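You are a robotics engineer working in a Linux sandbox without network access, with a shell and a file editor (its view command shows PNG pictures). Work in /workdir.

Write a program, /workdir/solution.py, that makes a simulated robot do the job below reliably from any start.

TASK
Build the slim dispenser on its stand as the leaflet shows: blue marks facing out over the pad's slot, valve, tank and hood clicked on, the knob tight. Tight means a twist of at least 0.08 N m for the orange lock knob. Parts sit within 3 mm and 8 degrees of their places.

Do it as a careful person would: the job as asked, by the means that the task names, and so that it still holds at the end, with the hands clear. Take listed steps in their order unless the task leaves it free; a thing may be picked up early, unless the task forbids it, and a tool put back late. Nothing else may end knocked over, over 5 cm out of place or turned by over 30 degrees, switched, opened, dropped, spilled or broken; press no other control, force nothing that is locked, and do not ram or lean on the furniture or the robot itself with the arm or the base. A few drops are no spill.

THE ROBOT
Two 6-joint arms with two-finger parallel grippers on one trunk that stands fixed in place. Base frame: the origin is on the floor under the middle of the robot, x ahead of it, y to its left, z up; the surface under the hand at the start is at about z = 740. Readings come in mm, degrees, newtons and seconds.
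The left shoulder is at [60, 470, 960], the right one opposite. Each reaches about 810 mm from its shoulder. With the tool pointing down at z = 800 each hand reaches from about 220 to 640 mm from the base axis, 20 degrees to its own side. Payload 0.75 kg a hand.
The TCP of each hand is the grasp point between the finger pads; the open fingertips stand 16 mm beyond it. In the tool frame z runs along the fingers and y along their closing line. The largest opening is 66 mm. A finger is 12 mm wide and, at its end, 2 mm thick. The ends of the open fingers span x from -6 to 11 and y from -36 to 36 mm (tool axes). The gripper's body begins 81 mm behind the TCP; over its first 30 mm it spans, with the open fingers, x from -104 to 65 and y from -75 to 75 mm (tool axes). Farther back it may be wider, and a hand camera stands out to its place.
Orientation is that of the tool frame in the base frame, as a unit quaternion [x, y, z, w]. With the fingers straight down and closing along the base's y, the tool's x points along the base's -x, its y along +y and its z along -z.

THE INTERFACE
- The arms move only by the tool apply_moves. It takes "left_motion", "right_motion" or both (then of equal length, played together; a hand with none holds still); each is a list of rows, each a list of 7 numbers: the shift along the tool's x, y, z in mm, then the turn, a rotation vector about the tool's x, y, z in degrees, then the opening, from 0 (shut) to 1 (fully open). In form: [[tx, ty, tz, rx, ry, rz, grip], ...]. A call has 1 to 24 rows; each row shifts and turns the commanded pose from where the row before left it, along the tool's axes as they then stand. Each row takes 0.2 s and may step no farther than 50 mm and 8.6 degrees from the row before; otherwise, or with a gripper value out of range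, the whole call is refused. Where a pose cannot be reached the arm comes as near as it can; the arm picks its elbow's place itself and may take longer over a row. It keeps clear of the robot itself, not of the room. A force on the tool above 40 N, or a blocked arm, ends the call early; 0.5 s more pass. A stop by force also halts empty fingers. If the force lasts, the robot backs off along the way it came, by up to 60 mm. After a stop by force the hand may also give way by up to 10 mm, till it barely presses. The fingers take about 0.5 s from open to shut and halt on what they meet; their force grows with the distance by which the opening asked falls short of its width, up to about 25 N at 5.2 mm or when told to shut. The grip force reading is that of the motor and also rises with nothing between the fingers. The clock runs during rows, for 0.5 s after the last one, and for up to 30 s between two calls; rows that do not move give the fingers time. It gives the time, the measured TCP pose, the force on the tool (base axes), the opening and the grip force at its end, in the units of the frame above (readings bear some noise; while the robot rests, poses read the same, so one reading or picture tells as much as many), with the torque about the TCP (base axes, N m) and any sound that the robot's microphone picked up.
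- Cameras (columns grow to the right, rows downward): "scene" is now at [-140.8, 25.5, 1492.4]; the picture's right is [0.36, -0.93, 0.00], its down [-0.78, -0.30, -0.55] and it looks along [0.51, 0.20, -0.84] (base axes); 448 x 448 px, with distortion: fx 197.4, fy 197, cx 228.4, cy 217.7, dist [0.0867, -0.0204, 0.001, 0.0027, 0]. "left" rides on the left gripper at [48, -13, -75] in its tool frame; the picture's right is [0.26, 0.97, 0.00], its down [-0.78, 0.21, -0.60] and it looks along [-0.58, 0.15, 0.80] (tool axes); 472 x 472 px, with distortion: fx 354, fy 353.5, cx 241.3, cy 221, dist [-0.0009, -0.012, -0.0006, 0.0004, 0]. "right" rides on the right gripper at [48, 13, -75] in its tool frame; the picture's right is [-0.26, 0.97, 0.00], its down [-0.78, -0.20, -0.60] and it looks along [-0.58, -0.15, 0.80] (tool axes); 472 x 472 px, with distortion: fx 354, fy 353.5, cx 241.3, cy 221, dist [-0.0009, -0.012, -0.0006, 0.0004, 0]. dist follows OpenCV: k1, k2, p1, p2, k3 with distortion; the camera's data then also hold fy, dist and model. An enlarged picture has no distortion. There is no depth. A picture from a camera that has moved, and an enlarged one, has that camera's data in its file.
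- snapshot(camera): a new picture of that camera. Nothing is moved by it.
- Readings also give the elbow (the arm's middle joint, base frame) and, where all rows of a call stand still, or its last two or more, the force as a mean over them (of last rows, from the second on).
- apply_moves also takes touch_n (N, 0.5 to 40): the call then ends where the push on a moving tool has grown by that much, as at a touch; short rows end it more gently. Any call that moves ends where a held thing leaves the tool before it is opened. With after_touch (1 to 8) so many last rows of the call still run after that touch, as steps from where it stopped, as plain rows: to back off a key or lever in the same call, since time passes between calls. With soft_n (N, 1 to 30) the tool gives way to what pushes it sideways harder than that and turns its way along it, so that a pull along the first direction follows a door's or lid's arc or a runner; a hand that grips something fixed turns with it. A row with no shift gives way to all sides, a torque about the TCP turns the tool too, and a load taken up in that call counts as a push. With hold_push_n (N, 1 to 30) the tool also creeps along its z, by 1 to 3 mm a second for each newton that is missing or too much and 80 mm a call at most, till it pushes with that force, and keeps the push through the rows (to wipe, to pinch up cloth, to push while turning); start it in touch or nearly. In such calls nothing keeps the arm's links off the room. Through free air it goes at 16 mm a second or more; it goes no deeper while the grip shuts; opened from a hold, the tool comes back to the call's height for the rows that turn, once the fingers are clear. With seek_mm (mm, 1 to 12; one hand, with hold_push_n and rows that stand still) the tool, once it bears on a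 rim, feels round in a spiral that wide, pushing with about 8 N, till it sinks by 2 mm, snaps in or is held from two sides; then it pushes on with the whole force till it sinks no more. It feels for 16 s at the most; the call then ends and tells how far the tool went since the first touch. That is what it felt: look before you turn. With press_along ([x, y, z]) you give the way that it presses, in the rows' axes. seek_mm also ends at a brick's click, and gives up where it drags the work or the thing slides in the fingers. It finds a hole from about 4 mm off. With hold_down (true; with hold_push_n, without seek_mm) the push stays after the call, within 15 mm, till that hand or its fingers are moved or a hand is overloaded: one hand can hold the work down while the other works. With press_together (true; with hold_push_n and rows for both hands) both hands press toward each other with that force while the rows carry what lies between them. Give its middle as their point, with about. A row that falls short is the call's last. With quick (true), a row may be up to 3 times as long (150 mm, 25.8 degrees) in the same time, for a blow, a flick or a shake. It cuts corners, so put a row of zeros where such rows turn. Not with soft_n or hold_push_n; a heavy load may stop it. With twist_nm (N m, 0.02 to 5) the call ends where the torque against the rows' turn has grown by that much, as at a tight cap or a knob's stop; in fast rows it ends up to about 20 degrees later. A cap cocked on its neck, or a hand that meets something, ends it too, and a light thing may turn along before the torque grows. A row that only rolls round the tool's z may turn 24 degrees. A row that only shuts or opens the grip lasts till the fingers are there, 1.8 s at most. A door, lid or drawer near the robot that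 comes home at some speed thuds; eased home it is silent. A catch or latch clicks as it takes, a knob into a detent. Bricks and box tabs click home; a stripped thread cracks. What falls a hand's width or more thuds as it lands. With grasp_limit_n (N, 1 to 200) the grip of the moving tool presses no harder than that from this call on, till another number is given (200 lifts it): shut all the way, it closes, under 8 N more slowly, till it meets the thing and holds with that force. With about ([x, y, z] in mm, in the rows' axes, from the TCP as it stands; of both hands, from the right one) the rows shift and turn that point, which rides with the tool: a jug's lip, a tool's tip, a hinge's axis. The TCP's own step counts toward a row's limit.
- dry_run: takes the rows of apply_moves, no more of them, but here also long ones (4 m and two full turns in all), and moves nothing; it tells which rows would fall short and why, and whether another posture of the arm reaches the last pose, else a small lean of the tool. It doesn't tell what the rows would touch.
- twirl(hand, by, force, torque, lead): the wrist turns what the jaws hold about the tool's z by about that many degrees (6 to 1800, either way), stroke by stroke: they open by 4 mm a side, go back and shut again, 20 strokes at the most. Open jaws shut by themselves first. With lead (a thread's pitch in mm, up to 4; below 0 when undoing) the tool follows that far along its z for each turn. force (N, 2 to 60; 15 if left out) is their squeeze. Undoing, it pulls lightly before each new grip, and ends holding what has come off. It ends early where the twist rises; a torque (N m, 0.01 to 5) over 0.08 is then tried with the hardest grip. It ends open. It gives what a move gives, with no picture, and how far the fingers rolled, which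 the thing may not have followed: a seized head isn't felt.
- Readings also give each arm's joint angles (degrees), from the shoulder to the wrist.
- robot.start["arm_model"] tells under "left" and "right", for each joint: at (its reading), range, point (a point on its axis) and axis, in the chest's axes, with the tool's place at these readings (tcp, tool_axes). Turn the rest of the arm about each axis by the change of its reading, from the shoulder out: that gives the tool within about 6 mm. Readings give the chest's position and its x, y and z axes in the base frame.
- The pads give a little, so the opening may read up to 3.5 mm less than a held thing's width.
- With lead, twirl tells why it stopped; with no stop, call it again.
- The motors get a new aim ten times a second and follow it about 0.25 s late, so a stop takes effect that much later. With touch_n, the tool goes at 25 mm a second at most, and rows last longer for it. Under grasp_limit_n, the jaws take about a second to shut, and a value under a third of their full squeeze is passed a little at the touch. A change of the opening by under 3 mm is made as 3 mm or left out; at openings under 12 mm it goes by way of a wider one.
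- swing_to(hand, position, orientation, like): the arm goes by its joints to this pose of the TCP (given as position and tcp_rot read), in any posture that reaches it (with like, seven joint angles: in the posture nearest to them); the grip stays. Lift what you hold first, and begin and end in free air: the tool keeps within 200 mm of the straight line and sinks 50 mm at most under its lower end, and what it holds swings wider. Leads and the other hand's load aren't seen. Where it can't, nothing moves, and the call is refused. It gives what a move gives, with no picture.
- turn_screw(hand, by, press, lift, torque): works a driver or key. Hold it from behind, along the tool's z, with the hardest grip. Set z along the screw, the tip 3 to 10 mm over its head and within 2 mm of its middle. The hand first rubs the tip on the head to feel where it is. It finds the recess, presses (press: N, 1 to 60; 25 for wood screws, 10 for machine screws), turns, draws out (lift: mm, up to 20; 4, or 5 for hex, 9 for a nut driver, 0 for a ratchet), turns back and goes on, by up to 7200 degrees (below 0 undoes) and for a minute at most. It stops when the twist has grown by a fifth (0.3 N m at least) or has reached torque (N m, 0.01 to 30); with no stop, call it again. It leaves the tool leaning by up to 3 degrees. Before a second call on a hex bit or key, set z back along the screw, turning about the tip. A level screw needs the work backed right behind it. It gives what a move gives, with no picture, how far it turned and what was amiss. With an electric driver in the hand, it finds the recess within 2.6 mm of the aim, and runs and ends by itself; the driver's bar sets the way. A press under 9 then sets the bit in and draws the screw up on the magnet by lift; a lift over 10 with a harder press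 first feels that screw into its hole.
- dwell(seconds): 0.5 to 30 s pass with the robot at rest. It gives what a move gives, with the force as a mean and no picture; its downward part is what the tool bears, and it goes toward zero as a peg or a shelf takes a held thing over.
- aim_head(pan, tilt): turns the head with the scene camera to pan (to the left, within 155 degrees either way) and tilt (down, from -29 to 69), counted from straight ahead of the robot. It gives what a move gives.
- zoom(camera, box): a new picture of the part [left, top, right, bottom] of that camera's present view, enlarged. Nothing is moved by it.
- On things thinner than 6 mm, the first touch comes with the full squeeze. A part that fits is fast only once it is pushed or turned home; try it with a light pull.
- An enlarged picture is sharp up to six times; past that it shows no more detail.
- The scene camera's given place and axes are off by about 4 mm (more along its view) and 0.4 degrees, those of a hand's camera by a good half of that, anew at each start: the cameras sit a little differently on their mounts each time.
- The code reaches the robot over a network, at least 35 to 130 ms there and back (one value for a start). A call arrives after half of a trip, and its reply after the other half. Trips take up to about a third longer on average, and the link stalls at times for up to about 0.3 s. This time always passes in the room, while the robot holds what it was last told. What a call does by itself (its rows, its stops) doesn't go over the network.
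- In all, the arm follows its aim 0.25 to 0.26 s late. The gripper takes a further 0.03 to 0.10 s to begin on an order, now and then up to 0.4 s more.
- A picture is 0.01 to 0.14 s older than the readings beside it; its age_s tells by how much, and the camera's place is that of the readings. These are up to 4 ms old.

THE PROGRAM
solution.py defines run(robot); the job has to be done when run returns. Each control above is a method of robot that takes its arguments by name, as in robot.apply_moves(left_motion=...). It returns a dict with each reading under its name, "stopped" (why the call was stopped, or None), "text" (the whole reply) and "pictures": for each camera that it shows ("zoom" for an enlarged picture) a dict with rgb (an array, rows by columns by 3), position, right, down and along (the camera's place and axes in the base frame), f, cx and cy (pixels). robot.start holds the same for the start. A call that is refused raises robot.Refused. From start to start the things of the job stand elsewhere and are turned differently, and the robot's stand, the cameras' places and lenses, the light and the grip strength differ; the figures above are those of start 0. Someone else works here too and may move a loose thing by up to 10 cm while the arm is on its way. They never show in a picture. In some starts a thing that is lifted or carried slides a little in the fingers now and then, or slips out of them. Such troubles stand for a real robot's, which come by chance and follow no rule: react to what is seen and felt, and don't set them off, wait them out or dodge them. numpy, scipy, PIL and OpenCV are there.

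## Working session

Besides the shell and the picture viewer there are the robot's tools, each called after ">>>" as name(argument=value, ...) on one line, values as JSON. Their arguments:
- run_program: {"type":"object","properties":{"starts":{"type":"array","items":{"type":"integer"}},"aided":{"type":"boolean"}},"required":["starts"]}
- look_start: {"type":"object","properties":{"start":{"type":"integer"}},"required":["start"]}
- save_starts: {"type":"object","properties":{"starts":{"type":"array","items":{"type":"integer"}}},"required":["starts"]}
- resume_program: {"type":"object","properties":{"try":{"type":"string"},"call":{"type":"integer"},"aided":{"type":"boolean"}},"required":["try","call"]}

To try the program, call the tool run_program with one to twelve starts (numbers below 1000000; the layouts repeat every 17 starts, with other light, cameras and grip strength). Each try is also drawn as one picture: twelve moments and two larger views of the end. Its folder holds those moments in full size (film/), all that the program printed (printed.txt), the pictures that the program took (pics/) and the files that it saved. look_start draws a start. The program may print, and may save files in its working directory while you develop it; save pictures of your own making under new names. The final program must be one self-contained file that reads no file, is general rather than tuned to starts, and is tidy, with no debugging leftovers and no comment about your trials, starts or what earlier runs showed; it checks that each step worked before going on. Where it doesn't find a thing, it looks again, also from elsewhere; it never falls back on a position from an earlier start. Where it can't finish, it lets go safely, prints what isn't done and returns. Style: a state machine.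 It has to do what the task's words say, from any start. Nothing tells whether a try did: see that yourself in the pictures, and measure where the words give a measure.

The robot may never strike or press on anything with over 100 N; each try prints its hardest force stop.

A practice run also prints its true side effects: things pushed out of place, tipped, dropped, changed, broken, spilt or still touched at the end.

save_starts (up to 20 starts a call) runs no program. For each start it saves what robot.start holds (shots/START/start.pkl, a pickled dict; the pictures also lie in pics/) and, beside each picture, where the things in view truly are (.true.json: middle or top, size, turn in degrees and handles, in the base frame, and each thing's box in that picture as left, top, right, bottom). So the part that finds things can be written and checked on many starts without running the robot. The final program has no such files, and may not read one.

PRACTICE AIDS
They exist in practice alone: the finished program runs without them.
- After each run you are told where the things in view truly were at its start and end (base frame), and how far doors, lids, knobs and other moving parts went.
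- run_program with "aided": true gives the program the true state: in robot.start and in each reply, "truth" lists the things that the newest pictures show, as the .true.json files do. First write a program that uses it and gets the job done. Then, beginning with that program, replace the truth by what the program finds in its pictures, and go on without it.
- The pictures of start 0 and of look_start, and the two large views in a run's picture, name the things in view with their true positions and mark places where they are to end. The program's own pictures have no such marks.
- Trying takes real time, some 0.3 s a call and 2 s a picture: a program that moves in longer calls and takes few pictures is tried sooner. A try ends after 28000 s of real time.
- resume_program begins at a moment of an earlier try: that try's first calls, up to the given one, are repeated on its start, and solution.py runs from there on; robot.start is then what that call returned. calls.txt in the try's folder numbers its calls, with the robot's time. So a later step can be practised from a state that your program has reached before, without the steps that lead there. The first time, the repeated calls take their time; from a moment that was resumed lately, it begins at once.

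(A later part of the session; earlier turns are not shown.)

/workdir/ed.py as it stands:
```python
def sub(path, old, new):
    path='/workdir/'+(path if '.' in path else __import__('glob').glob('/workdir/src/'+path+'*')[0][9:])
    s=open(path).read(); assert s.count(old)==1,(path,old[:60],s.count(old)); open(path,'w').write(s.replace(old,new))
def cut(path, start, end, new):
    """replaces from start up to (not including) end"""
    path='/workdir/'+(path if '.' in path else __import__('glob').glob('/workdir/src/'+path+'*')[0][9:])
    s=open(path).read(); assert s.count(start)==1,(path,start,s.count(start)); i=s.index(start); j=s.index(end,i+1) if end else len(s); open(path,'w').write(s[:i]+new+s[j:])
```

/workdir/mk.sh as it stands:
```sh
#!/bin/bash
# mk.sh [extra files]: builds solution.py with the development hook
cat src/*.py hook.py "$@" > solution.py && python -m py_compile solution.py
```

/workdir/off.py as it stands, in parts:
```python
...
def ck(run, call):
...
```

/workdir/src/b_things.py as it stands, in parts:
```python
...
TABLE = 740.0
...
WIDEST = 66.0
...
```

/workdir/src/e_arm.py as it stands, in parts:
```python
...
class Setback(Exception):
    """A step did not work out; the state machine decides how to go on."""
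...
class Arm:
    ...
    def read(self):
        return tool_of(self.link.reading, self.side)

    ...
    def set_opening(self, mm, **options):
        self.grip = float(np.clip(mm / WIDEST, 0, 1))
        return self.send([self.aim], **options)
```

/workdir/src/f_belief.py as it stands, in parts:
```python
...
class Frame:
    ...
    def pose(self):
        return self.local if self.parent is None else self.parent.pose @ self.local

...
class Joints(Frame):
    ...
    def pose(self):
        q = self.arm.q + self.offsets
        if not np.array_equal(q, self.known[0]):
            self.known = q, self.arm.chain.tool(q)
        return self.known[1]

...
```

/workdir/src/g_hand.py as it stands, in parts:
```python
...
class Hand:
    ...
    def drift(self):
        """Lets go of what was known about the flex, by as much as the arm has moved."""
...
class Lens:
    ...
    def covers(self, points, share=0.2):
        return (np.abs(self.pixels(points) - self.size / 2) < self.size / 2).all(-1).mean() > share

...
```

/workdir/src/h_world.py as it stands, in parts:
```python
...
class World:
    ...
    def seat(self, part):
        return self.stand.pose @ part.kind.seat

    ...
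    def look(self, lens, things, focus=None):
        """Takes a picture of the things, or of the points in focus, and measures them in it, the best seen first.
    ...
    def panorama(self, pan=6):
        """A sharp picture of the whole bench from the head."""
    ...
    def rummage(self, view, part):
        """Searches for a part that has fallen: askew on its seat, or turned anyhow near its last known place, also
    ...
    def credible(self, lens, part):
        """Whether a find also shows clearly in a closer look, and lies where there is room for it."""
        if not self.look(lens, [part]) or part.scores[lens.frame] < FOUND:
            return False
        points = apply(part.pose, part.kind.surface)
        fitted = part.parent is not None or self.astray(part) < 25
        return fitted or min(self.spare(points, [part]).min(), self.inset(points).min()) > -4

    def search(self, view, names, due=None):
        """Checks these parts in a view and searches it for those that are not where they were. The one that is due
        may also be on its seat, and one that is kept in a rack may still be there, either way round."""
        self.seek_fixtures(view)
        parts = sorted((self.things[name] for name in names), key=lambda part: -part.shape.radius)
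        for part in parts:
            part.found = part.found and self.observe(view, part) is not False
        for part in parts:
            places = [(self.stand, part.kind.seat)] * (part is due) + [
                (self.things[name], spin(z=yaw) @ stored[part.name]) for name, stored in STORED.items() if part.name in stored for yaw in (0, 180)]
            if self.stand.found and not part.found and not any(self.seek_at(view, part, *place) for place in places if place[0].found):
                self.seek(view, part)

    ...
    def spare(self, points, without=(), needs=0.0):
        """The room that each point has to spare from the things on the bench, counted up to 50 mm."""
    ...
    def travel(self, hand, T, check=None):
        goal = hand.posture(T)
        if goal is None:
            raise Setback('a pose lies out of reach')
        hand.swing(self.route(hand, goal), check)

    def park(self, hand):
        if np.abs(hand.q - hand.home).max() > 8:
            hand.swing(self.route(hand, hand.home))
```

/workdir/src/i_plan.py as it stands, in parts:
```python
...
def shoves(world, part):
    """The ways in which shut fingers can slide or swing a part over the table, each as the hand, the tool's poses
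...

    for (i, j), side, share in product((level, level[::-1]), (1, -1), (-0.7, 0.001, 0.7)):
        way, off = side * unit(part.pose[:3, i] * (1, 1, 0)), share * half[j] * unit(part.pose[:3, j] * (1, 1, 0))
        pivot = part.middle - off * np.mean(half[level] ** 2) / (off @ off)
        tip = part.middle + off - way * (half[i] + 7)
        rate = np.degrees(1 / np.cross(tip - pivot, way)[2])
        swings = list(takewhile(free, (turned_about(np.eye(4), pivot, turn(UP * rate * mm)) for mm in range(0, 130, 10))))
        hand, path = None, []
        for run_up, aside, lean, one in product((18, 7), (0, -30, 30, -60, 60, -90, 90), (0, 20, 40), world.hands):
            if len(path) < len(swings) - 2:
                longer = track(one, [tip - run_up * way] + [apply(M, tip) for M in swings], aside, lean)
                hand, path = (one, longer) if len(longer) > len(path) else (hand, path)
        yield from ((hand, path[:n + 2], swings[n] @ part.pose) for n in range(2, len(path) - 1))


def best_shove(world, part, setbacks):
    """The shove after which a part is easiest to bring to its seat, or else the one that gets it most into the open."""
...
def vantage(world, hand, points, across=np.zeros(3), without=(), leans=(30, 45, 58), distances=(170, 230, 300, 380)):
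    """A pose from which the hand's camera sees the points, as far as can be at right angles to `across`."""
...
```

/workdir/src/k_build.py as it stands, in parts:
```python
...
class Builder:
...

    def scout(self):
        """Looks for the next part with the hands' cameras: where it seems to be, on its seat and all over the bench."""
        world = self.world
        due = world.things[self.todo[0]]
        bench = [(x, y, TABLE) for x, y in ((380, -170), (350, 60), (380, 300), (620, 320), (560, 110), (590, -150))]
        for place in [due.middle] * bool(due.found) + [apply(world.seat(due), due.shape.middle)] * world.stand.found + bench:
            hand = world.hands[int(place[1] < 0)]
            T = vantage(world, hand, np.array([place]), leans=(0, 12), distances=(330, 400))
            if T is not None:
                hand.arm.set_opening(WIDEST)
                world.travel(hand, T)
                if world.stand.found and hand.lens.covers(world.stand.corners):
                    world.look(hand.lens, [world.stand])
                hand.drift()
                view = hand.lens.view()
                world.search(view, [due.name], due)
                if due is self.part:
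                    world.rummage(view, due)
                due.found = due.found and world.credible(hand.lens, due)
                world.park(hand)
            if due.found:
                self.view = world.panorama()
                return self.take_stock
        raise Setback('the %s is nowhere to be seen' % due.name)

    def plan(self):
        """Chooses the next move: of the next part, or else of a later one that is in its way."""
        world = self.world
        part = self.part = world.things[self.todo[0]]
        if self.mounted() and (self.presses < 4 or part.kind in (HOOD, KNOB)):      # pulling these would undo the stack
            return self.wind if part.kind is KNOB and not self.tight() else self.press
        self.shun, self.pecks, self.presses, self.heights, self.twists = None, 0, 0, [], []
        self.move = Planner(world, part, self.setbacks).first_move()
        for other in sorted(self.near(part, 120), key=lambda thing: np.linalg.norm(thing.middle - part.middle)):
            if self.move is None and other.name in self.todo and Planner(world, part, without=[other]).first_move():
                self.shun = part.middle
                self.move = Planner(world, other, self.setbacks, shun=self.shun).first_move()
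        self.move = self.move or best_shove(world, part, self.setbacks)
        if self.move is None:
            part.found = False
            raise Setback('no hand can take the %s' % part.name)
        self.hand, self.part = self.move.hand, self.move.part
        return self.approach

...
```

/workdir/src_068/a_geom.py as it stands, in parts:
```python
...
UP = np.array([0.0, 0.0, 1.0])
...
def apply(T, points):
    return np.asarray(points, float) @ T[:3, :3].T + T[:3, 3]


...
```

```bash
cd /workdir && cat off.py; cat ed.py; cat st.sh; cat sm.sh
```

```text
"""offline access to checkpoints: b = ck('037_start4', call)"""
import os,glob,sys
_src=''.join(open(f).read() for f in sorted(glob.glob('/workdir/src/*.py')))+open('/workdir/hook.py').read().replace("open('log.txt', 'w')","sys.stdout")
exec(compile(_src,'all','exec'))
class _R:
    Refused=RuntimeError
def ck(run, call):
    name=sorted(glob.glob(f'/workdir/runs/{run}*/ck/{call:04d}_*'),key=os.path.getmtime)[-1]
    r=_R(); r.start=_pk.load(open(name.replace('/ck/','/ck/r'),'rb')) if os.path.exists(name.replace('/ck/','/ck/r')) else None
    d=dict(_shared(),robot=r,refusal=r.Refused,reading=None)
    class U(_pk.Unpickler):
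        def persistent_load(self,k): return d[k]
    b=U(open(name,'rb')).load(); _B[0]=b; b.link.reading=r.start
    for h in b.world.hands: h.arm.solved=(b.link.reading, h.home) if r.start is None else (None,None)
    return b
import json
def pic(run,n):
    f=glob.glob(f'/workdir/runs/{run}*/pics/{n:03d}_*.png')[0]; d=json.load(open(f[:-3]+'json'))
    d['rgb']=np.array(_Image.open(f).convert('RGB')); return d
def pano(b,run,n): return View(joined([pic(run,k) for k in range(n,n+6)]),b.world.head.frame)
_Image.Image.save0=_Image.Image.save
def zpic(run,call):
    """the picture of the first zoom after that call"""
    d=glob.glob(f'/workdir/runs/{run}*')[0]
    k=sum('zoom' in l for l in open(d+'/calls.txt').read().split('\n')[:call])
    return pic(run,sorted(int(f.split('/')[-1].split('_')[0]) for f in glob.glob(d+'/pics/*_zoom.png'))[k])
def survey(run, call=None):
    """builder and panorama of the survey at that checkpoint (default: the last one)"""
    if call is None:
        call = max(int(f.split('/')[-1][:4]) for f in glob.glob(f'/workdir/runs/{run}/ck/[0-9]*_survey_*'))
    name = glob.glob(f'/workdir/runs/{run}/ck/{call:04d}_survey*')[0]
    r=_R(); r.start=_pk.load(open(name.replace('/ck/','/ck/r'),'rb'))
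    d=dict(_shared(),robot=r,refusal=r.Refused,reading=None)
    class U(_pk.Unpickler):
        def persistent_load(self,k): return d[k]
    b=U(open(name,'rb')).load(); _B[0]=b; b.link.reading=r.start; b.now=''
    for h in b.world.hands: h.arm.solved=(b.link.reading,h.home); h.blockers=lambda own: []
    rows=open(f'/workdir/runs/{run}/calls.txt').read().split('\n')
    first=next(i for i in range(call,len(rows)) if all('zoom' in l for l in rows[i:i+6]))
    k=sum('zoom' in l for l in rows[:first])
    zs=sorted(int(f.split('/')[-1].split('_')[0]) for f in glob.glob(f'/workdir/runs/{run}/pics/*_zoom.png'))
    return b, View(joined([pic(run,n) for n in zs[k:k+6]]),b.world.head.frame)
def sub(path, old, new):
    path='/workdir/'+(path if '.' in path else __import__('glob').glob('/workdir/src/'+path+'*')[0][9:])
    s=open(path).read(); assert s.count(old)==1,(path,old[:60],s.count(old)); open(path,'w').write(s.replace(old,new))
def cut(path, start, end, new):
    """replaces from start up to (not including) end"""
    path='/workdir/'+(path if '.' in path else __import__('glob').glob('/workdir/src/'+path+'*')[0][9:])
    s=open(path).read(); assert s.count(start)==1,(path,start,s.count(start)); i=s.index(start); j=s.index(end,i+1) if end else len(s); open(path,'w').write(s[:i]+new+s[j:])
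#!/bin/bash
# st.sh run: the sequence of states in one line
for r in runs/$1*; do echo -n "$r: "; grep "^\(APPROACH\|ALIGN\|SET_DOWN\|SETBACK\|SCOUT\|RECOVER\|Trace\)\|FLIPPED" $r/log.txt | sed 's/ cpu.*//; s/aside.*/aside/; s/APPROACH/A/; s/ALIGN [a-z]*/=>/; s/SET_DOWN [a-z]*/v/; s/left/L/; s/right/R/; s/ seat//' | cut -c1-70 | tr '\n' ';'; echo; done
#!/bin/bash
# sm.sh RUN from-pattern to-pattern: states, sounds and truth between two patterns
grep "^[A-Z]\|heard\|TRUE" runs/$1*/log.txt | sed 's/ cpu[0-9]*//; s/lag.*heard/heard/' | cut -c1-110 | awk "/$2/{f=1} f{print} f&&/$3/{exit}"
```

```bash
cd /workdir && cat > t68.py <<'E'
exec(open('off.py').read())
log=lambda *a: None
b=ck('069_start116',284); w=b.world; p=w.things['valve']
for h in w.hands: h.arm.solved=(w.link.reading,h.home)
print(p.found,b.setbacks,p.middle,p.pose[:3,2], w.things['rack'].pose[:3,3], w.spare(apply(p.pose,p.kind.surface),[p]).min())
for f in (False,True):
    p.found=f
    o=list(shoves(w,p)); print(len(o))
    for h,path,end in o[::max(1,len(o)//6)]: print(h.side,len(path),apply(end,p.shape.middle),end[:3,2], w.spare(apply(end,p.kind.surface),[p]).mean())
    print(best_shove(w,p,2))
E
python t68.py; grep -n "#284" -B32 runs/069_start116/log.txt | cut -c1-170 | head -50
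```

```text
False 3 [ 412.  -156.9  750.4] [-0.  1.  0.] [ 375.4 -153.4  740. ] 0.9993211012185306
18
right 4 [ 406.3 -146.   750.4] [-0.8  0.6  0. ] 5.616168385760294
right 6 [ 411.5 -116.9  750.4] [-0.  1.  0.] 10.882689111581707
right 4 [ 406.6 -168.   750.4] [0.8 0.6 0. ] 6.666197831282661
right 6 [ 412.7 -196.9  750.4] [-0.  1.  0.] 12.542638020013197
right 9 [ 413.3 -226.9  750.4] [-0.  1.  0.] 13.682092992604197
right 12 [ 414.1 -256.9  750.4] [-0.  1.  0.] 31.862265697626643
<__main__.Move object at 0x7fbfb2adb620>
7
right 4 [ 406.3 -146.   750.4] [-0.8  0.6  0. ] 5.616168385760294
right 4 [ 411.7 -136.9  750.4] [-0.  1.  0.] 11.23534425194378
right 5 [ 411.6 -126.9  750.4] [-0.  1.  0.] 11.053822088584228
right 6 [ 411.5 -116.9  750.4] [-0.  1.  0.] 10.882689111581707
right 7 [ 411.4 -106.9  750.4] [-0.  1.  0.] 10.721945513309556
right 8 [411.3 -96.9 750.4] [-0.  1.  0.] 10.571591475342903
right 4 [ 406.6 -168.   750.4] [0.8 0.6 0. ] 6.666197831282661
None
378-  t332 l13 at[479.3 172.9 956.1] lag[ 3.1  1.6  0.1 -0.1 -0.5 -0.6] F[-3.4  0.8 -0.6] w65.5    
379-      87 True stand s=0.72 p=1.00 v=0.73 d=[ 0.  -1.5 -1.3 -0.3 -0.  -0.2] 
380-      seek valve False None
381-      seek valve False None
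382-  t336 l13 at[ 288.   469.5 1049.4] lag[-2.8  4.1  3.3  1.   0.3  0.6] F[ 2.  -0.4  0.2] w65.5    
383-  t337 r1 at[ 296.4 -462.4 1048.2] lag[-1.5  0.2  3.4 -1.  -0.1 -0.1] F[ 0.2 -0.9 -0.1] w66.0    
384-  t341 r13 at[ 484.7 -156.4  964.4] lag[-0.7  1.1  0.7  0.  -0.7 -0. ] F[-2.3 -0.9 -1.5] w66.0    
385-      89 None stand 
386-      seek valve False None
387-      seek valve False None
388-  t346 r13 at[ 291.2 -462.3 1046.6] lag[-1.7  0.1  2.6 -0.8 -0.   0.1] F[2.5 0.  1.3] w66.0    
389-SETBACK the valve is nowhere to be seen
390-RECOVER cpu70 #266
391-SURVEY cpu70 #266
392-      91 True tank s=0.82 p=1.00 v=1.00 d=[ 0.   0.  -0.   0.1 -0.1 -0. ]  at[503.3 138.6 767.8]
393-      91 True hood s=0.83 p=1.00 v=1.00 d=[-0.  -0.   0.  -0.   0.2  0. ]  at[430.1 352.7 757. ]
394-      91 True pad s=0.94 p=1.00 v=0.77 d=[ 0. -0. -0.  0. -0. -0.]  at[ 486.4 -108.6  775.5]
395-      91 True strainer s=0.88 p=0.88 v=1.00 d=[ 0.1 -0.  -0.1 -0.1  0.2 -0.5]  at[378.8 185.6 758.4]
396-      91 True knob s=0.76 p=0.97 v=1.00 d=[-0.  -0.  -0.  -0.   0.  -0.2]  at[484.  257.2 747. ]
397-      seek valve False (np.float64(0.42), array([ 414.8, -152.7,  749.5]), array([ 0.,  0., -1.]))
398-      seek valve False None
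399-SCOUT cpu73 #272
400-  t351 l1 at[ 286.5  470.  1048.3] lag[-1.3  3.6  4.4  1.   0.2  0.4] F[ 1.5 -0.2  0.7] w65.5    
401-  t354 l14 at[ 389.6  108.5 1052.1] lag[ 4.  -4.4 -0.4 -0.3 -0.2  0. ] F[-2.   2.9 -1. ] w65.5    
402-      92 True stand s=0.73 p=1.00 v=0.82 d=[ 0.8 -1.3 -0.9 -0.2  0.1 -0.2] 
403-      FLIPPED valve
404-      seek valve True (0.69, array([ 410.4, -151.3,  751. ]), array([ 0.1, -1. , -0. ]))
405-      seek valve False None
406-      94 True valve s=0.79 p=0.99 v=0.76 d=[ 0.2  0.5 -0.6  0.6  0.4 -7.6]  at[ 412.  -156.9  750.4]
407-  t361 l14 at[ 291.5  470.7 1052.1] lag[-1.8 -0.6  2.6  0.9  0.2  0.1] F[1.6 0.  0.6] w65.5    
408-      95 True pump s=0.73 p=1.00 v=1.00 d=[-0.1 -0.3 -0.1  0.1  0.   0. ]  seat[-0.2 -0.5 -0.2] [ 0.1 -0.   0. ]
409-      95 None nozzle  seat[-0.4 -0.4 -0.5] [ 0.2 -0.2 -0. ]
410:PLAN cpu76 #284
411-SETBACK no hand can take the valve
412:RECOVER cpu83 #284
413:SURVEY cpu83 #284
```

```bash
cd /workdir && cat > e1.py <<'E'
from ed import *
sub('i', "(0, -30, 30, -60, 60, -90, 90), (0, 20, 40), world.hands)", "(0, -30, 30, -60, 60, -90, 90), (0, 20, 40, -15), world.hands)")
cut('k', "    def scout(self):", "    def plan(self):", '''    def scout(self):
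        """Looks for the next part with the hands' cameras: where it was last seen, on its seat and all over the bench."""
        world = self.world
        due = world.things[self.todo[0]]
        last = [due.middle] if due.found else [due.middle * (1, 1, 0) + UP * TABLE] * (due is self.part)
        bench = [(x, y, TABLE) for x, y in ((380, -170), (350, 60), (380, 300), (620, 320), (560, 110), (590, -150))]
        for place in last + [apply(world.seat(due), due.shape.middle)] * world.stand.found + bench:
            hand = world.hands[int(place[1] < 0)]
            T = vantage(world, hand, np.array([place]), leans=((0, 12), (-20, -8))[self.setbacks % 2], distances=(330, 400))
            if T is None:
                continue
            hand.arm.set_opening(WIDEST)
            world.travel(hand, T)
            world.scan(hand, due, due is self.part)
            world.park(hand)
            if due.found:
                self.view = world.panorama()
                return self.take_stock
        raise Setback('the %s is nowhere to be seen' % due.name)

''')
sub('h', '''    def search(self, view, names, due=None):''', '''    def scan(self, hand, part, fallen):
        """Searches all that a hand's camera sees for a part; after a doubtful find, that place is searched closely."""
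        if self.stand.found and hand.lens.covers(self.stand.corners):
            self.look(hand.lens, [self.stand])
        hand.drift()
        for closely in (False, True):
            view = hand.lens.view(part.corners, 55) if closely else hand.lens.view()
            self.search(view, [part.name], part)
            if fallen:
                self.rummage(view, part)
            if not part.found or self.credible(hand.lens, part):
                return
            part.found = False

    def search(self, view, names, due=None):''')
E
python e1.py && python t68.py; cat src/g_hand.py
```

```text
False 3 [ 412.  -156.9  750.4] [-0.  1.  0.] [ 375.4 -153.4  740. ] 0.9993211012185306
23
right 4 [ 406.3 -146.   750.4] [-0.8  0.6  0. ] 5.616168385760294
right 6 [ 411.5 -116.9  750.4] [-0.  1.  0.] 10.882689111581707
right 9 [411.2 -86.9 750.4] [-0.  1.  0.] 10.481682857930597
right 12 [411.  -56.9 750.4] [-0.  1.  0.] 24.982633410219655
right 4 [ 412.3 -176.9  750.4] [-0.  1.  0.] 12.065320545476766
right 7 [ 412.9 -206.9  750.4] [-0.  1.  0.] 12.796878200203343
right 10 [ 413.6 -236.9  750.4] [-0.  1.  0.] 16.888858070681273
right 13 [ 414.3 -266.9  750.4] [-0.  1.  0.] 40.93086468261412
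<__main__.Move object at 0x7efc558df620>
23
right 4 [ 406.3 -146.   750.4] [-0.8  0.6  0. ] 5.616168385760294
right 6 [ 411.5 -116.9  750.4] [-0.  1.  0.] 10.882689111581707
right 9 [411.2 -86.9 750.4] [-0.  1.  0.] 10.481682857930597
right 12 [411.  -56.9 750.4] [-0.  1.  0.] 24.982633410219655
right 4 [ 412.3 -176.9  750.4] [-0.  1.  0.] 12.065320545476766
right 7 [ 412.9 -206.9  750.4] [-0.  1.  0.] 12.796878200203343
right 10 [ 413.6 -236.9  750.4] [-0.  1.  0.] 16.888858070681273
right 13 [ 414.3 -266.9  750.4] [-0.  1.  0.] 40.93086468261412
<__main__.Move object at 0x7efc55602210>


# --------------------------------------------------------------------------- a hand with its camera

FLEX = spread(1.8, 0.6)                 # what the joints' offsets leave unexplained
BODY_SHAPE = Shape([moved(block(*solid.half[:2], -solid.half[2], solid.half[2], 'dark'), solid.placed) for solid in BODY])
LIMB_SHAPE = Shape([block(35, 35, -20, 325, 'dark')])


def beyond(vector, mm):
    """What is left of a vector past its first so many mm."""
    return vector * max(1 - mm / max(np.linalg.norm(vector), 0.1), 0)


class Hand:
    """One arm in terms of where its tool truly is."""

    def __init__(self, link, belief, side):
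        self.link, self.side, self.arm = link, side, Arm(link, side)
        self.chain = self.arm.chain
        self.joints = Joints(belief, self.arm)
        self.tool = Frame(belief, np.eye(4), self.joints, FLEX)
        picture = link.robot.start['pictures'][side]
        self.camera = Frame(belief, inv(self.arm.read) @ camera_of(picture), self.tool, spread(2.4, 0.25))
        self.lens = Lens(link, side, picture, self.camera)
        self.low, self.high = (self.chain.limits + (5, -5)).T
        self.low[[2, 4]] = 20, 14
        self.held, self.held_width, self.drifted_at = None, 0.0, self.arm.read
        self.landed, self.veer = self.pose, np.zeros(3)
        self.home = self.chain.solve(leaning(self.chain.shoulder + (230, 0, 75), 0, 0))

    @property
    def pose(self):
        return self.tool.pose

    @property
    def q(self):
        return self.arm.q + self.joints.offsets

    @property
    def width(self):
        return round(self.arm.width, 1)

    def posture(self, T):
        """True joint angles for a true pose, or None where the arm cannot take it."""
        q = self.chain.solve(T @ inv(self.tool.local))
        return q if self.allows(q) else None

    def allows(self, q):
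        return ((self.low < q - self.joints.offsets) & (q - self.joints.offsets < self.high)).all(-1)

    def elbow(self, T):
        """How far the elbow is bent in a pose; 0 where the arm cannot take it."""
        return 0.0 if self.posture(T) is None else self.posture(T)[2]

    def strain(self, T):
        """How awkward one pose or many are for the arm, from 0 to infinity."""
        q = self.chain.solve(T @ inv(self.tool.local))
        near = np.maximum(self.low + (10, 15, 50, 70, 25, 25) - q, q - self.high + (10, 10, 25, 70, 12, 25))
        return np.where(self.allows(q), (np.maximum(near / (10, 10, 20, 40, 15, 20), 0) ** 2).sum(-1), np.inf)

    def at(self, q):
        return self.chain.tool(q) @ self.tool.local

    def skeleton(self, q):
        """Shoulder, elbow and wrist."""
        moves = self.chain.links(q)
        return np.array([apply(moves[i], self.chain.points[i]) for i in (1, 2, 4)])

    def spheres(self, q):
        """Centres and radii of balls that enclose the arm and its gripper."""
        shoulder, elbow, wrist = self.skeleton(q)
        gripper = apply(self.at(q), [(0, 40, -100), (0, -40, -100), (-65, 0, -120), (35, 0, -100), (0, 0, -45), (0, 0, -5)])
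        centres = np.r_[np.linspace(shoulder, elbow, 6), np.linspace(elbow, wrist, 7)[1:], gripper]
        return centres, np.r_[np.full(12, 45.0), 52, 52, 58, 48, 55, 38]

    def blockers(self, own_view):
        fingers = [(finger_shape(self.width), self.pose)]
        if own_view:
            return fingers
        joints = self.skeleton(self.q)
        limbs = [(LIMB_SHAPE, pose(a, align(UP, b - a))) for a, b in zip(joints, joints[1:])]
        return fingers + [(BODY_SHAPE, self.pose)] + limbs

    def load(self):
        """Points all over the held part, in the tool's frame. One that is not seen where it was may have swung down
        about the fingertips, as far as to hang from them."""
        if not self.held:
            return np.zeros((0, 3))
        points = apply(self.held.local, self.held.kind.surface)
        if not self.held.misses:
            return points
        lies, down = points.mean(0) - TIP, -self.pose[2, :3]
        swing = wrap(heading(down[[2, 0]]) - heading(lies[[2, 0]]))
        return np.concatenate([(points - TIP) @ turn([0, share * swing, 0]).T + TIP for share in np.linspace(0, 1, 5)])

    def drift(self):
        """Lets go of what was known about the flex, by as much as the arm has moved."""
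        mm, degrees = gap(self.drifted_at, self.arm.read)
        if mm + degrees > 0.3:
            kept = np.exp(-(mm / 200 + degrees / 40) ** 2 / 2 - 0.002 - mm / 3000)
            self.tool.fade(kept)
            self.tool.belief.cover[self.tool.slot, self.tool.slot] += (1 - kept ** 2) * FLEX
            self.tool.local, self.drifted_at = blend(np.eye(4), self.tool.local, kept), self.arm.read

    def as_read(self, T):
        q = self.chain.solve(T @ inv(self.tool.local))
        if np.isnan(q).any():
            raise Setback('a pose lies out of reach')
        return q - self.joints.offsets

    @property
    def empty(self):
        return self.arm.width < 0.8

    @property
    def slipped(self):
        return self.held is not None and (self.empty or self.arm.width < self.held_width - 2.5)

    def checked(self, trouble):
        if self.slipped:
            raise Setback('the %s slipped' % self.held.name)
        if trouble:
            raise Setback('the %s arm was stopped: %s' % (self.side, trouble))

    def follow(self, poses):
        self.checked(self.arm.follow([self.as_read(T) for T in poses]))

    def glide(self, T, mm=12.0):
        """A straight move."""
        self.follow(line(self.pose, T, mm, mm / 3))

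    def creep(self, T, point=TIP, mm=4.0):
        """A short move that brings a point of the tool to where the pose has it."""
        self.checked(self.arm.creep(point, -self.miss(T, point), mm))
        self.landed, self.veer = self.pose, np.zeros(3)

    def steer(self, T, point=TIP):
        """Creeps to a pose, or glides where the tool also has to turn."""
        if gap(self.pose, T)[1] > 1.2:
            self.glide(T, 6)
        else:
            self.creep(T, point)

    def descend(self, T, point, rim=0.0):
        """Lets a point of the tool down to where a pose has it, or till it gets no further. The steps are short round
        the height of the rim; below that the tool is guided, and only large errors to the side are steered against."""
        self.arm.touching, owed, step = True, 0.0, 0.0
        for _ in range(20 + int(self.miss(T, point)[2] / 5)):
            miss = self.miss(T, point)
            if miss[2] < -1.5 or owed > (2 if miss[2] < rim + 1 else step + 1):
                break
            step, aside = np.clip(abs(miss[2] - rim) - 1.5, 1.5, np.clip(miss[2] + 1, 1.5, 5)), miss * (1, 1, 0)
            if miss[2] < rim - 1:
                aside = beyond(aside, 1.3)
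            self.creep(pose(-aside - UP * step) @ self.pose, point)
            owed = max(0.8 * owed + step - (miss[2] - self.miss(T, point)[2]) - 0.15 * step, 0)

    def bear(self, forces, enough=lambda: False):
        """Pushes down with one force after the other, as long as the tool stays on what it bears on. Where it strays
        from the place that it crept to, the next push works against that."""
        start = self.pose
        for force in forces:
            astray = beyond(self.miss(self.landed) * (1, 1, 0), 1.5)
            self.veer += astray
            self.checked(self.arm.push(-UP * force, -astray - self.veer))
            if enough() or gap(start, self.pose)[0] > 9 or np.linalg.norm(self.miss(self.landed)[:2]) > 7:
                break

    def withdraw(self, rise=0.0):
        """Lifts the tool by so many mm and backs it off along its z, as far as the arm can without stretching out."""
        start = raised(self.pose, rise)
        end = next((T for T in (backed(start, mm) for mm in (60, 45, 30, 15)) if self.elbow(T) > np.clip(self.q[2] - 5, 1, 34)), start)
        self.follow([T for T in line(self.pose, start, 5) + line(start, end, 12) if np.isfinite(self.chain.solve(T @ inv(self.tool.local))).all()])
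        self.arm.touching = False

    def miss(self, T, point=TIP):
        """From where a pose has a point of the tool to where it is."""
        return apply(self.pose, point) - apply(T, point)

    def twist_about(self, point):
        """The torque on the tool about the upright through a point, in N m."""
        return self.arm.reading('moment')[2] + np.cross(self.pose[:3, 3] - point, self.arm.force)[2] / 1000

    def swing(self, route, check=None):
        """A move through the postures of a route, in short pieces where there is something to check on the way."""
        stops = [self.arm.q] + [q - self.joints.offsets for q in route]
        postures = [q for a, b in zip(stops, stops[1:]) for q in self.arm.sweep(a, b, 22.0 if self.held else 35.0)]
        while check and len(postures) > 7:
            self.checked(self.arm.follow(postures[:5]))
            postures = postures[5:]
            check()
        self.checked(self.arm.follow(postures))


class Lens:
    """Takes enlarged pictures of given places."""

    def __init__(self, link, name, picture, frame):
        self.link, self.name, self.frame = link, name, frame
        self.f, self.centre, self.size = picture['f'], np.array([picture['cx'], picture['cy']]), len(picture['rgb'])

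    def pixels(self, points):
        local = apply(inv(self.frame.pose), points)
        return self.centre + self.f * local[..., :2] / np.maximum(local[..., 2:], 1.0)

    def covers(self, points, share=0.2):
        return (np.abs(self.pixels(points) - self.size / 2) < self.size / 2).all(-1).mean() > share

    def view(self, points=None, margin=0.0):
        """A picture of the points with so many mm round them; of everything where none are given."""
        low, high = np.zeros(2), np.full(2, self.size)
        if points is not None:
            uv = self.pixels(points)
            extra = self.f * margin / np.linalg.norm(points - self.frame.pose[:3, 3], axis=1).min()
            low, high = np.clip(uv.min(0) - extra, 0, self.size), np.clip(uv.max(0) + extra, 0, self.size)
        half = max((high - low).max(), self.size / 6) / 2
        middle = np.clip((low + high) / 2, half, self.size - half)
        return View(self.link.zoom(self.name, [*(middle - half), *(middle + half)]), self.frame)
```

```bash
cd /workdir && ./mk.sh && cp -r src src_070
```

```text
(no output)
```

>>> run_program(starts=[117,118,119,120,121,122,123,124,125,126,127,128], aided=true)

```text
start 117: the program ran to its end; ended at 1163 s after 888 calls; force stops 0; side effects: none; picture: runs/070_start117/film.png
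truly, at the start (base frame, mm): white nozzle middle [420.0, -96.0, 760.0], turned 105.0 degrees; blue pump middle [375.0, -150.0, 784.0], turned -90.0 degrees; grey push pad middle [485.0, -105.0, 775.0], turned -90.0 degrees; yellow strainer middle [370.0, 196.0, 758.0], turned -91.0 degrees; red valve middle [375.0, -200.0, 776.0], turned -90.0 degrees; dispenser tank body middle [332.0, 41.0, 768.0], turned 60.0 degrees; tank hood middle [663.0, 275.0, 757.0], turned 18.0 degrees; orange lock knob middle [453.0, 245.0, 747.0], turned -69.0 degrees; dispenser leaflet middle [668.0, -1.0, 873.0], turned -86.0 degrees
truly, at the end (base frame, mm): white nozzle middle [470.0, 40.0, 782.0], turned -154.0 degrees; grey push pad middle [429.0, 40.0, 807.0], turned -90.0 degrees; yellow strainer middle [470.0, 40.0, 919.0], turned -161.0 degrees; dispenser tank body middle [470.0, 40.0, 852.0], turned -91.0 degrees; tank hood middle [470.0, 40.0, 935.0], turned 90.0 degrees; orange lock knob middle [470.0, 40.0, 950.0], turned -173.0 degrees; blue cartridge middle [450.0, 520.0, 772.0], turned -90.0 degrees; chrome push cap middle [490.0, 690.0, 861.0], turned -90.0 degrees
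truly, parts that move: light switch rocker turns from -7 (shut) to 7 (open) degrees: 7 at the start, 7 to 7 on the way, 7 at the end
The dispenser is built.
catches 3 twists [0.14, 0.1, 0.13, 0.16, 0.17] strokes 22 5

start 118: the program ran to its end; ended at 1235 s after 863 calls; force stops 0; side effects: none; picture: runs/070_start118/film.png
truly, at the start (base frame, mm): white nozzle middle [315.0, -231.0, 760.0], turned -178.0 degrees; blue pump middle [375.0, -150.0, 784.0], turned -90.0 degrees; grey push pad middle [485.0, -105.0, 775.0], turned -90.0 degrees; yellow strainer middle [385.0, 270.0, 758.0], turned 108.0 degrees; red valve middle [375.0, -200.0, 776.0], turned -90.0 degrees; dispenser tank body middle [341.0, 93.0, 768.0], turned -71.0 degrees; tank hood middle [587.0, 337.0, 757.0], turned 4.0 degrees; orange lock knob middle [448.0, 133.0, 747.0], turned 141.0 degrees
truly, at the end (base frame, mm): grey push pad middle [429.0, 41.0, 807.0], turned -90.0 degrees; yellow strainer middle [469.0, 40.0, 919.0], turned 19.0 degrees; dispenser tank body middle [470.0, 40.0, 852.0], turned -91.0 degrees; tank hood middle [470.0, 40.0, 935.0], turned 90.0 degrees; orange lock knob middle [470.0, 40.0, 950.0], turned -132.0 degrees; blue cartridge middle [450.0, 520.0, 772.0], turned -90.0 degrees; chrome push cap middle [490.0, 690.0, 861.0], turned -90.0 degrees
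truly, parts that move: light switch rocker turns from -7 (shut) to 7 (open) degrees: 7 at the start, 7 to 7 on the way, 7 at the end
The dispenser is built.
catches 3 twists [0.12, 0.08, 0.11, 0.18, 0.21] strokes 21 5
SETBACKS | insert:the nozzle does not go in

start 119: the program ran to its end; ended at 1196 s after 893 calls; force stops 0; side effects: none; picture: runs/070_start119/film.png
truly, at the start (base frame, mm): white nozzle middle [514.0, 60.0, 760.0], turned 84.0 degrees; blue pump middle [325.0, -100.0, 784.0], turned -90.0 degrees; grey push pad middle [435.0, -55.0, 775.0], turned -90.0 degrees; yellow strainer middle [294.0, 137.0, 758.0], turned -11.0 degrees; red valve middle [325.0, -150.0, 776.0], turned -90.0 degrees; dispenser tank body middle [354.0, 383.0, 768.0], turned -151.0 degrees; tank hood middle [439.0, 263.0, 757.0], turned 47.0 degrees; orange lock knob middle [500.0, 157.0, 747.0], turned 177.0 degrees; dispenser leaflet middle [639.0, 90.0, 873.0], turned -90.0 degrees
truly, at the end (base frame, mm): grey push pad middle [378.0, 90.0, 807.0], turned -89.0 degrees; dispenser tank body middle [420.0, 90.0, 852.0], turned -91.0 degrees; tank hood middle [420.0, 90.0, 935.0], turned -91.0 degrees; orange lock knob middle [420.0, 90.0, 950.0], turned -103.0 degrees; blue cartridge middle [400.0, 570.0, 772.0], turned -90.0 degrees; chrome push cap middle [440.0, 740.0, 861.0], turned -90.0 degrees
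truly, parts that move: light switch rocker turns from -7 (shut) to 7 (open) degrees: 7 at the start, 7 to 7 on the way, 7 at the end
The dispenser is built.
catches 3 twists [0.09, 0.11, 0.13, 0.14, 0.16] strokes 16 5
SETBACKS | grasp:the tank is not where it was | slid tank 0.35>0.75 4mm

start 120: the program ran to its end; ended at 1175 s after 870 calls; force stops 0; side effects: none; picture: runs/070_start120/film.png
truly, at the start (base frame, mm): white nozzle middle [345.0, -232.0, 760.0], turned 177.0 degrees; blue pump middle [425.0, -200.0, 784.0], turned -90.0 degrees; grey push pad middle [535.0, -155.0, 775.0], turned -90.0 degrees; yellow strainer middle [549.0, -77.0, 758.0], turned -44.0 degrees; red valve middle [425.0, -250.0, 776.0], turned -90.0 degrees; dispenser tank body middle [422.0, 249.0, 768.0], turned 97.0 degrees; tank hood middle [537.0, 294.0, 757.0], turned 67.0 degrees; orange lock knob middle [393.0, 126.0, 747.0], turned -116.0 degrees; dispenser leaflet middle [695.0, 61.0, 873.0], turned -88.0 degrees
truly, at the end (base frame, mm): grey push pad middle [479.0, -9.0, 807.0], turned -90.0 degrees; dispenser tank body middle [520.0, -10.0, 852.0], turned -91.0 degrees; tank hood middle [520.0, -10.0, 935.0], turned 89.0 degrees; orange lock knob middle [520.0, -10.0, 950.0], turned -17.0 degrees; chrome push cap middle [540.0, 640.0, 861.0], turned -90.0 degrees; blue cartridge middle [500.0, 470.0, 772.0], turned -90.0 degrees
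truly, parts that move: light switch rocker turns from -7 (shut) to 7 (open) degrees: 7 at the start, 7 to 7 on the way, 7 at the end
The dispenser is built.
catches 3 twists [0.09, 0.1, 0.15, 0.11, 0.16] strokes 26 5
SETBACKS | grasp:the nozzle is not where it was

start 121: the program ran to its end; ended at 1143 s after 870 calls; force stops 0; side effects: none; picture: runs/070_start121/film.png
truly, at the start (base frame, mm): white nozzle middle [371.0, 28.0, 760.0], turned 140.0 degrees; blue pump middle [375.0, -150.0, 784.0], turned -90.0 degrees; grey push pad middle [485.0, -105.0, 775.0], turned -90.0 degrees; yellow strainer middle [548.0, -35.0, 758.0], turned 92.0 degrees; red valve middle [375.0, -200.0, 776.0], turned -90.0 degrees; dispenser tank body middle [491.0, 191.0, 768.0], turned 64.0 degrees; tank hood middle [577.0, 357.0, 757.0], turned -77.0 degrees; orange lock knob middle [370.0, 107.0, 747.0], turned 50.0 degrees
truly, at the end (base frame, mm): white nozzle middle [471.0, 40.0, 782.0], turned 43.0 degrees; grey push pad middle [429.0, 41.0, 807.0], turned -90.0 degrees; dispenser tank body middle [470.0, 40.0, 852.0], turned -91.0 degrees; tank hood middle [470.0, 40.0, 935.0], turned -91.0 degrees; orange lock knob middle [470.0, 40.0, 950.0], turned 132.0 degrees; blue cartridge middle [450.0, 520.0, 772.0], turned -90.0 degrees; chrome push cap middle [490.0, 690.0, 861.0], turned -90.0 degrees
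truly, parts that move: light switch rocker turns from -7 (shut) to 7 (open) degrees: 7 at the start, 7 to 7 on the way, 7 at the end
The dispenser is built.
catches 3 twists [0.13, 0.09, 0.12, 0.14, 0.19, 0.18] strokes 21 6

start 122: the program ran to its end; ended at 1216 s after 836 calls; force stops 0; side effects: none; picture: runs/070_start122/film.png
truly, at the start (base frame, mm): white nozzle middle [583.0, -214.0, 760.0], turned 34.0 degrees; blue pump middle [425.0, -200.0, 784.0], turned -90.0 degrees; grey push pad middle [535.0, -155.0, 775.0], turned -90.0 degrees; yellow strainer middle [414.0, -81.0, 758.0], turned 160.0 degrees; red valve middle [425.0, -250.0, 776.0], turned -90.0 degrees; dispenser tank body middle [376.0, 305.0, 768.0], turned -2.0 degrees; tank hood middle [507.0, 302.0, 757.0], turned 7.0 degrees; orange lock knob middle [357.0, 119.0, 747.0], turned 76.0 degrees; dispenser leaflet middle [703.0, 81.0, 873.0], turned -83.0 degrees
truly, at the end (base frame, mm): grey push pad middle [479.0, -10.0, 807.0], turned -90.0 degrees; yellow strainer middle [520.0, -10.0, 919.0], turned -160.0 degrees; dispenser tank body middle [520.0, -10.0, 852.0], turned -90.0 degrees; tank hood middle [520.0, -10.0, 935.0], turned 91.0 degrees; orange lock knob middle [520.0, -10.0, 950.0], turned 157.0 degrees; blue cartridge middle [500.0, 470.0, 772.0], turned -90.0 degrees; chrome push cap middle [540.0, 640.0, 861.0], turned -90.0 degrees
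truly, parts that move: light switch rocker turns from -7 (shut) to 7 (open) degrees: 7 at the start, 7 to 7 on the way, 7 at the end
The dispenser is built.
catches 3 twists [0.11, 0.16, 0.12, 0.17] strokes 30 4
SETBACKS | grasp:the hood is not where it was

start 123: the program ran to its end; ended at 1359 s after 1093 calls; force stops 0; side effects: none; picture: runs/070_start123/film.png
truly, at the start (base frame, mm): white nozzle middle [330.0, -211.0, 760.0], turned 49.0 degrees; blue pump middle [325.0, -100.0, 784.0], turned -90.0 degrees; grey push pad middle [435.0, -55.0, 775.0], turned -90.0 degrees; yellow strainer middle [293.0, 27.0, 758.0], turned -18.0 degrees; red valve middle [325.0, -150.0, 776.0], turned -90.0 degrees; dispenser tank body middle [340.0, 264.0, 768.0], turned 67.0 degrees; tank hood middle [306.0, 119.0, 757.0], turned 44.0 degrees; orange lock knob middle [465.0, 206.0, 747.0], turned -160.0 degrees; dispenser leaflet middle [639.0, 90.0, 873.0], turned -90.0 degrees
truly, at the end (base frame, mm): blue pump middle [421.0, 91.0, 812.0], turned -173.0 degrees; grey push pad middle [379.0, 90.0, 807.0], turned -90.0 degrees; yellow strainer middle [420.0, 91.0, 919.0], turned -111.0 degrees; dispenser tank body middle [420.0, 90.0, 852.0], turned -91.0 degrees; tank hood middle [420.0, 90.0, 935.0], turned 89.0 degrees; orange lock knob middle [420.0, 90.0, 950.0], turned -39.0 degrees; blue cartridge middle [400.0, 570.0, 772.0], turned -90.0 degrees; chrome push cap middle [440.0, 740.0, 861.0], turned -90.0 degrees
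truly, parts that move: light switch rocker turns from -7 (shut) to 7 (open) degrees: 7 at the start, 7 to 7 on the way, 7 at the end
The dispenser is built.
catches 3 twists [0.08, 0.12, 0.11, 0.16, 0.17] strokes 16 5
SETBACKS | insert:the hood does not go in

start 124: the program ran to its end; ended at 1207 s after 881 calls; force stops 0; side effects: none; picture: runs/070_start124/film.png
truly, at the start (base frame, mm): white nozzle middle [510.0, -242.0, 760.0], turned 144.0 degrees; blue pump middle [425.0, -200.0, 784.0], turned -90.0 degrees; grey push pad middle [535.0, -155.0, 775.0], turned -90.0 degrees; yellow strainer middle [701.0, 288.0, 758.0], turned 122.0 degrees; red valve middle [425.0, -250.0, 776.0], turned -90.0 degrees; dispenser tank body middle [387.0, 56.0, 768.0], turned -179.0 degrees; tank hood middle [405.0, 367.0, 757.0], turned 54.0 degrees; orange lock knob middle [513.0, 100.0, 747.0], turned 19.0 degrees; dispenser leaflet middle [700.0, 9.0, 873.0], turned -95.0 degrees; blue cartridge middle [500.0, 470.0, 772.0], turned -90.0 degrees
truly, at the end (base frame, mm): grey push pad middle [479.0, -10.0, 808.0], turned -90.0 degrees; yellow strainer middle [519.0, -10.0, 919.0], turned -29.0 degrees; dispenser tank body middle [520.0, -10.0, 852.0], turned -90.0 degrees; tank hood middle [520.0, -10.0, 935.0], turned -90.0 degrees; orange lock knob middle [520.0, -10.0, 950.0], turned 76.0 degrees; blue cartridge middle [500.0, 470.0, 772.0], turned -90.0 degrees; chrome push cap middle [540.0, 640.0, 861.0], turned -90.0 degrees
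truly, parts that move: light switch rocker turns from -7 (shut) to 7 (open) degrees: 7 at the start, 7 to 7 on the way, 7 at the end
The dispenser is built.
catches 3 twists [0.08, 0.06, 0.11, 0.09, 0.14, 0.14] strokes 26 6
SETBACKS | slid tank 0.56>0.76 4mm | carry:the strainer slipped | scout:the strainer is nowhere to be seen

start 125: the program ran to its end; ended at 1673 s after 1470 calls; force stops 0; side effects: none; picture: runs/070_start125/film.png
truly, at the start (base frame, mm): white nozzle middle [253.0, 210.0, 760.0], turned -94.0 degrees; blue pump middle [325.0, -100.0, 784.0], turned -90.0 degrees; grey push pad middle [435.0, -55.0, 775.0], turned -90.0 degrees; yellow strainer middle [500.0, 15.0, 758.0], turned 102.0 degrees; red valve middle [325.0, -150.0, 776.0], turned -90.0 degrees; dispenser tank body middle [282.0, 368.0, 768.0], turned 73.0 degrees; tank hood middle [336.0, 216.0, 757.0], turned -122.0 degrees; orange lock knob middle [321.0, 37.0, 747.0], turned -151.0 degrees; dispenser leaflet middle [639.0, 90.0, 873.0], turned -90.0 degrees; blue cartridge middle [400.0, 570.0, 772.0], turned -90.0 degrees
truly, at the end (base frame, mm): grey push pad middle [379.0, 90.0, 807.0], turned -90.0 degrees; dispenser tank body middle [420.0, 90.0, 852.0], turned -91.0 degrees; tank hood middle [420.0, 90.0, 935.0], turned 88.0 degrees; orange lock knob middle [420.0, 90.0, 950.0], turned 168.0 degrees; blue cartridge middle [400.0, 570.0, 772.0], turned -90.0 degrees; chrome push cap middle [440.0, 740.0, 861.0], turned -90.0 degrees
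truly, parts that move: light switch rocker turns from -7 (shut) to 7 (open) degrees: 7 at the start, 7 to 7 on the way, 7 at the end
The dispenser is built.
catches 3 twists [0.12, 0.13, 0.17, 0.19] strokes 16 4
SETBACKS | verify:the hood is not on its seat | insert:the hood does not go in | insert:the hood does not go in | insert:the hood does not go in

start 126: the program ran to its end; ended at 1050 s after 973 calls; force stops 0; side effects: none; picture: runs/070_start126/film.png
truly, at the start (base frame, mm): white nozzle middle [455.0, -85.0, 760.0], turned 122.0 degrees; blue pump middle [375.0, -50.0, 784.0], turned -90.0 degrees; grey push pad middle [485.0, -5.0, 775.0], turned -90.0 degrees; yellow strainer middle [508.0, 449.0, 758.0], turned -174.0 degrees; red valve middle [375.0, -100.0, 776.0], turned -90.0 degrees; dispenser tank body middle [367.0, 116.0, 768.0], turned -81.0 degrees; tank hood middle [349.0, 324.0, 757.0], turned -92.0 degrees; orange lock knob middle [290.0, 260.0, 747.0], turned -54.0 degrees; dispenser leaflet middle [657.0, 171.0, 873.0], turned -92.0 degrees
truly, at the end (base frame, mm): white nozzle middle [470.0, 141.0, 782.0], turned 80.0 degrees; blue pump middle [453.0, 225.0, 760.0], turned -37.0 degrees; grey push pad middle [485.0, -5.0, 775.0], turned -90.0 degrees; yellow strainer middle [508.0, 449.0, 758.0], turned -174.0 degrees; dispenser tank body middle [490.0, 254.0, 770.0], turned 56.0 degrees; tank hood middle [349.0, 324.0, 757.0], turned -92.0 degrees; orange lock knob middle [290.0, 260.0, 747.0], turned -54.0 degrees; dispenser leaflet middle [658.0, 170.0, 873.0], turned -92.0 degrees
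truly, parts that move: light switch rocker turns from -7 (shut) to 7 (open) degrees: 7 at the start, 7 to 7 on the way, 7 at the end
Not fitted: tank, pad, strainer, hood, knob; there is no place for the tank.
catches 1 twists [] strokes 0 0
SETBACKS | grasp:the tank is not where it was | insert:the tank does not go in | insert:the tank does not go in | insert:the tank does not go in | insert:the tank does not go in | slid tank 0.61>0.71 1mm | insert:the tank does not go in | insert:the tank does not go in | insert:the tank does not go in | carry:there is no place for the tank | carry:there is no place for the tank | carry:there is no place for the tank | carry:there is no place for the tank | carry:there is no place for the tank | carry:there is no place for the tank

start 127: the program ran to its end; ended at 1100 s after 776 calls; force stops 0; side effects: none; picture: runs/070_start127/film.png
truly, at the start (base frame, mm): white nozzle middle [282.0, -152.0, 760.0], turned -146.0 degrees; blue pump middle [325.0, -100.0, 784.0], turned -90.0 degrees; grey push pad middle [435.0, -55.0, 775.0], turned -90.0 degrees; yellow strainer middle [302.0, 195.0, 758.0], turned 159.0 degrees; red valve middle [325.0, -150.0, 776.0], turned -90.0 degrees; dispenser tank body middle [292.0, 76.0, 768.0], turned -15.0 degrees; tank hood middle [461.0, 192.0, 757.0], turned -180.0 degrees; orange lock knob middle [400.0, 227.0, 747.0], turned -161.0 degrees; dispenser leaflet middle [628.0, 104.0, 873.0], turned -88.0 degrees
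truly, at the end (base frame, mm): blue pump middle [421.0, 91.0, 812.0], turned -7.0 degrees; grey push pad middle [379.0, 90.0, 807.0], turned -91.0 degrees; yellow strainer middle [420.0, 89.0, 919.0], turned 136.0 degrees; dispenser tank body middle [420.0, 90.0, 852.0], turned -91.0 degrees; tank hood middle [420.0, 90.0, 935.0], turned -91.0 degrees; orange lock knob middle [420.0, 90.0, 950.0], turned -47.0 degrees; blue cartridge middle [400.0, 570.0, 772.0], turned -90.0 degrees; chrome push cap middle [440.0, 740.0, 861.0], turned -90.0 degrees
truly, parts that move: light switch rocker turns from -7 (shut) to 7 (open) degrees: 7 at the start, 7 to 7 on the way, 7 at the end
The dispenser is built.
catches 3 twists [0.14, 0.19] strokes 16 2

start 128: the program ran to its end; ended at 1028 s after 748 calls; force stops 0; side effects: none; picture: runs/070_start128/film.png
truly, at the start (base frame, mm): white nozzle middle [439.0, -43.0, 760.0], turned -172.0 degrees; blue pump middle [375.0, -150.0, 784.0], turned -90.0 degrees; grey push pad middle [485.0, -105.0, 775.0], turned -90.0 degrees; yellow strainer middle [313.0, -133.0, 758.0], turned -160.0 degrees; red valve middle [375.0, -200.0, 776.0], turned -90.0 degrees; dispenser tank body middle [320.0, 21.0, 768.0], turned -67.0 degrees; tank hood middle [427.0, 175.0, 757.0], turned 107.0 degrees; orange lock knob middle [347.0, 181.0, 747.0], turned 20.0 degrees; dispenser leaflet middle [654.0, -47.0, 873.0], turned -88.0 degrees
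truly, at the end (base frame, mm): white nozzle middle [470.0, 40.0, 782.0], turned 111.0 degrees; grey push pad middle [429.0, 40.0, 807.0], turned -90.0 degrees; dispenser tank body middle [470.0, 40.0, 852.0], turned -91.0 degrees; tank hood middle [470.0, 40.0, 935.0], turned 89.0 degrees; orange lock knob middle [470.0, 40.0, 950.0], turned 134.0 degrees; blue cartridge middle [450.0, 520.0, 772.0], turned -90.0 degrees; chrome push cap middle [490.0, 690.0, 861.0], turned -90.0 degrees
truly, parts that move: light switch rocker turns from -7 (shut) to 7 (open) degrees: 7 at the start, 7 to 7 on the way, 7 at the end
The dispenser is built.
catches 3 twists [0.14, 0.15] strokes 23 2
```

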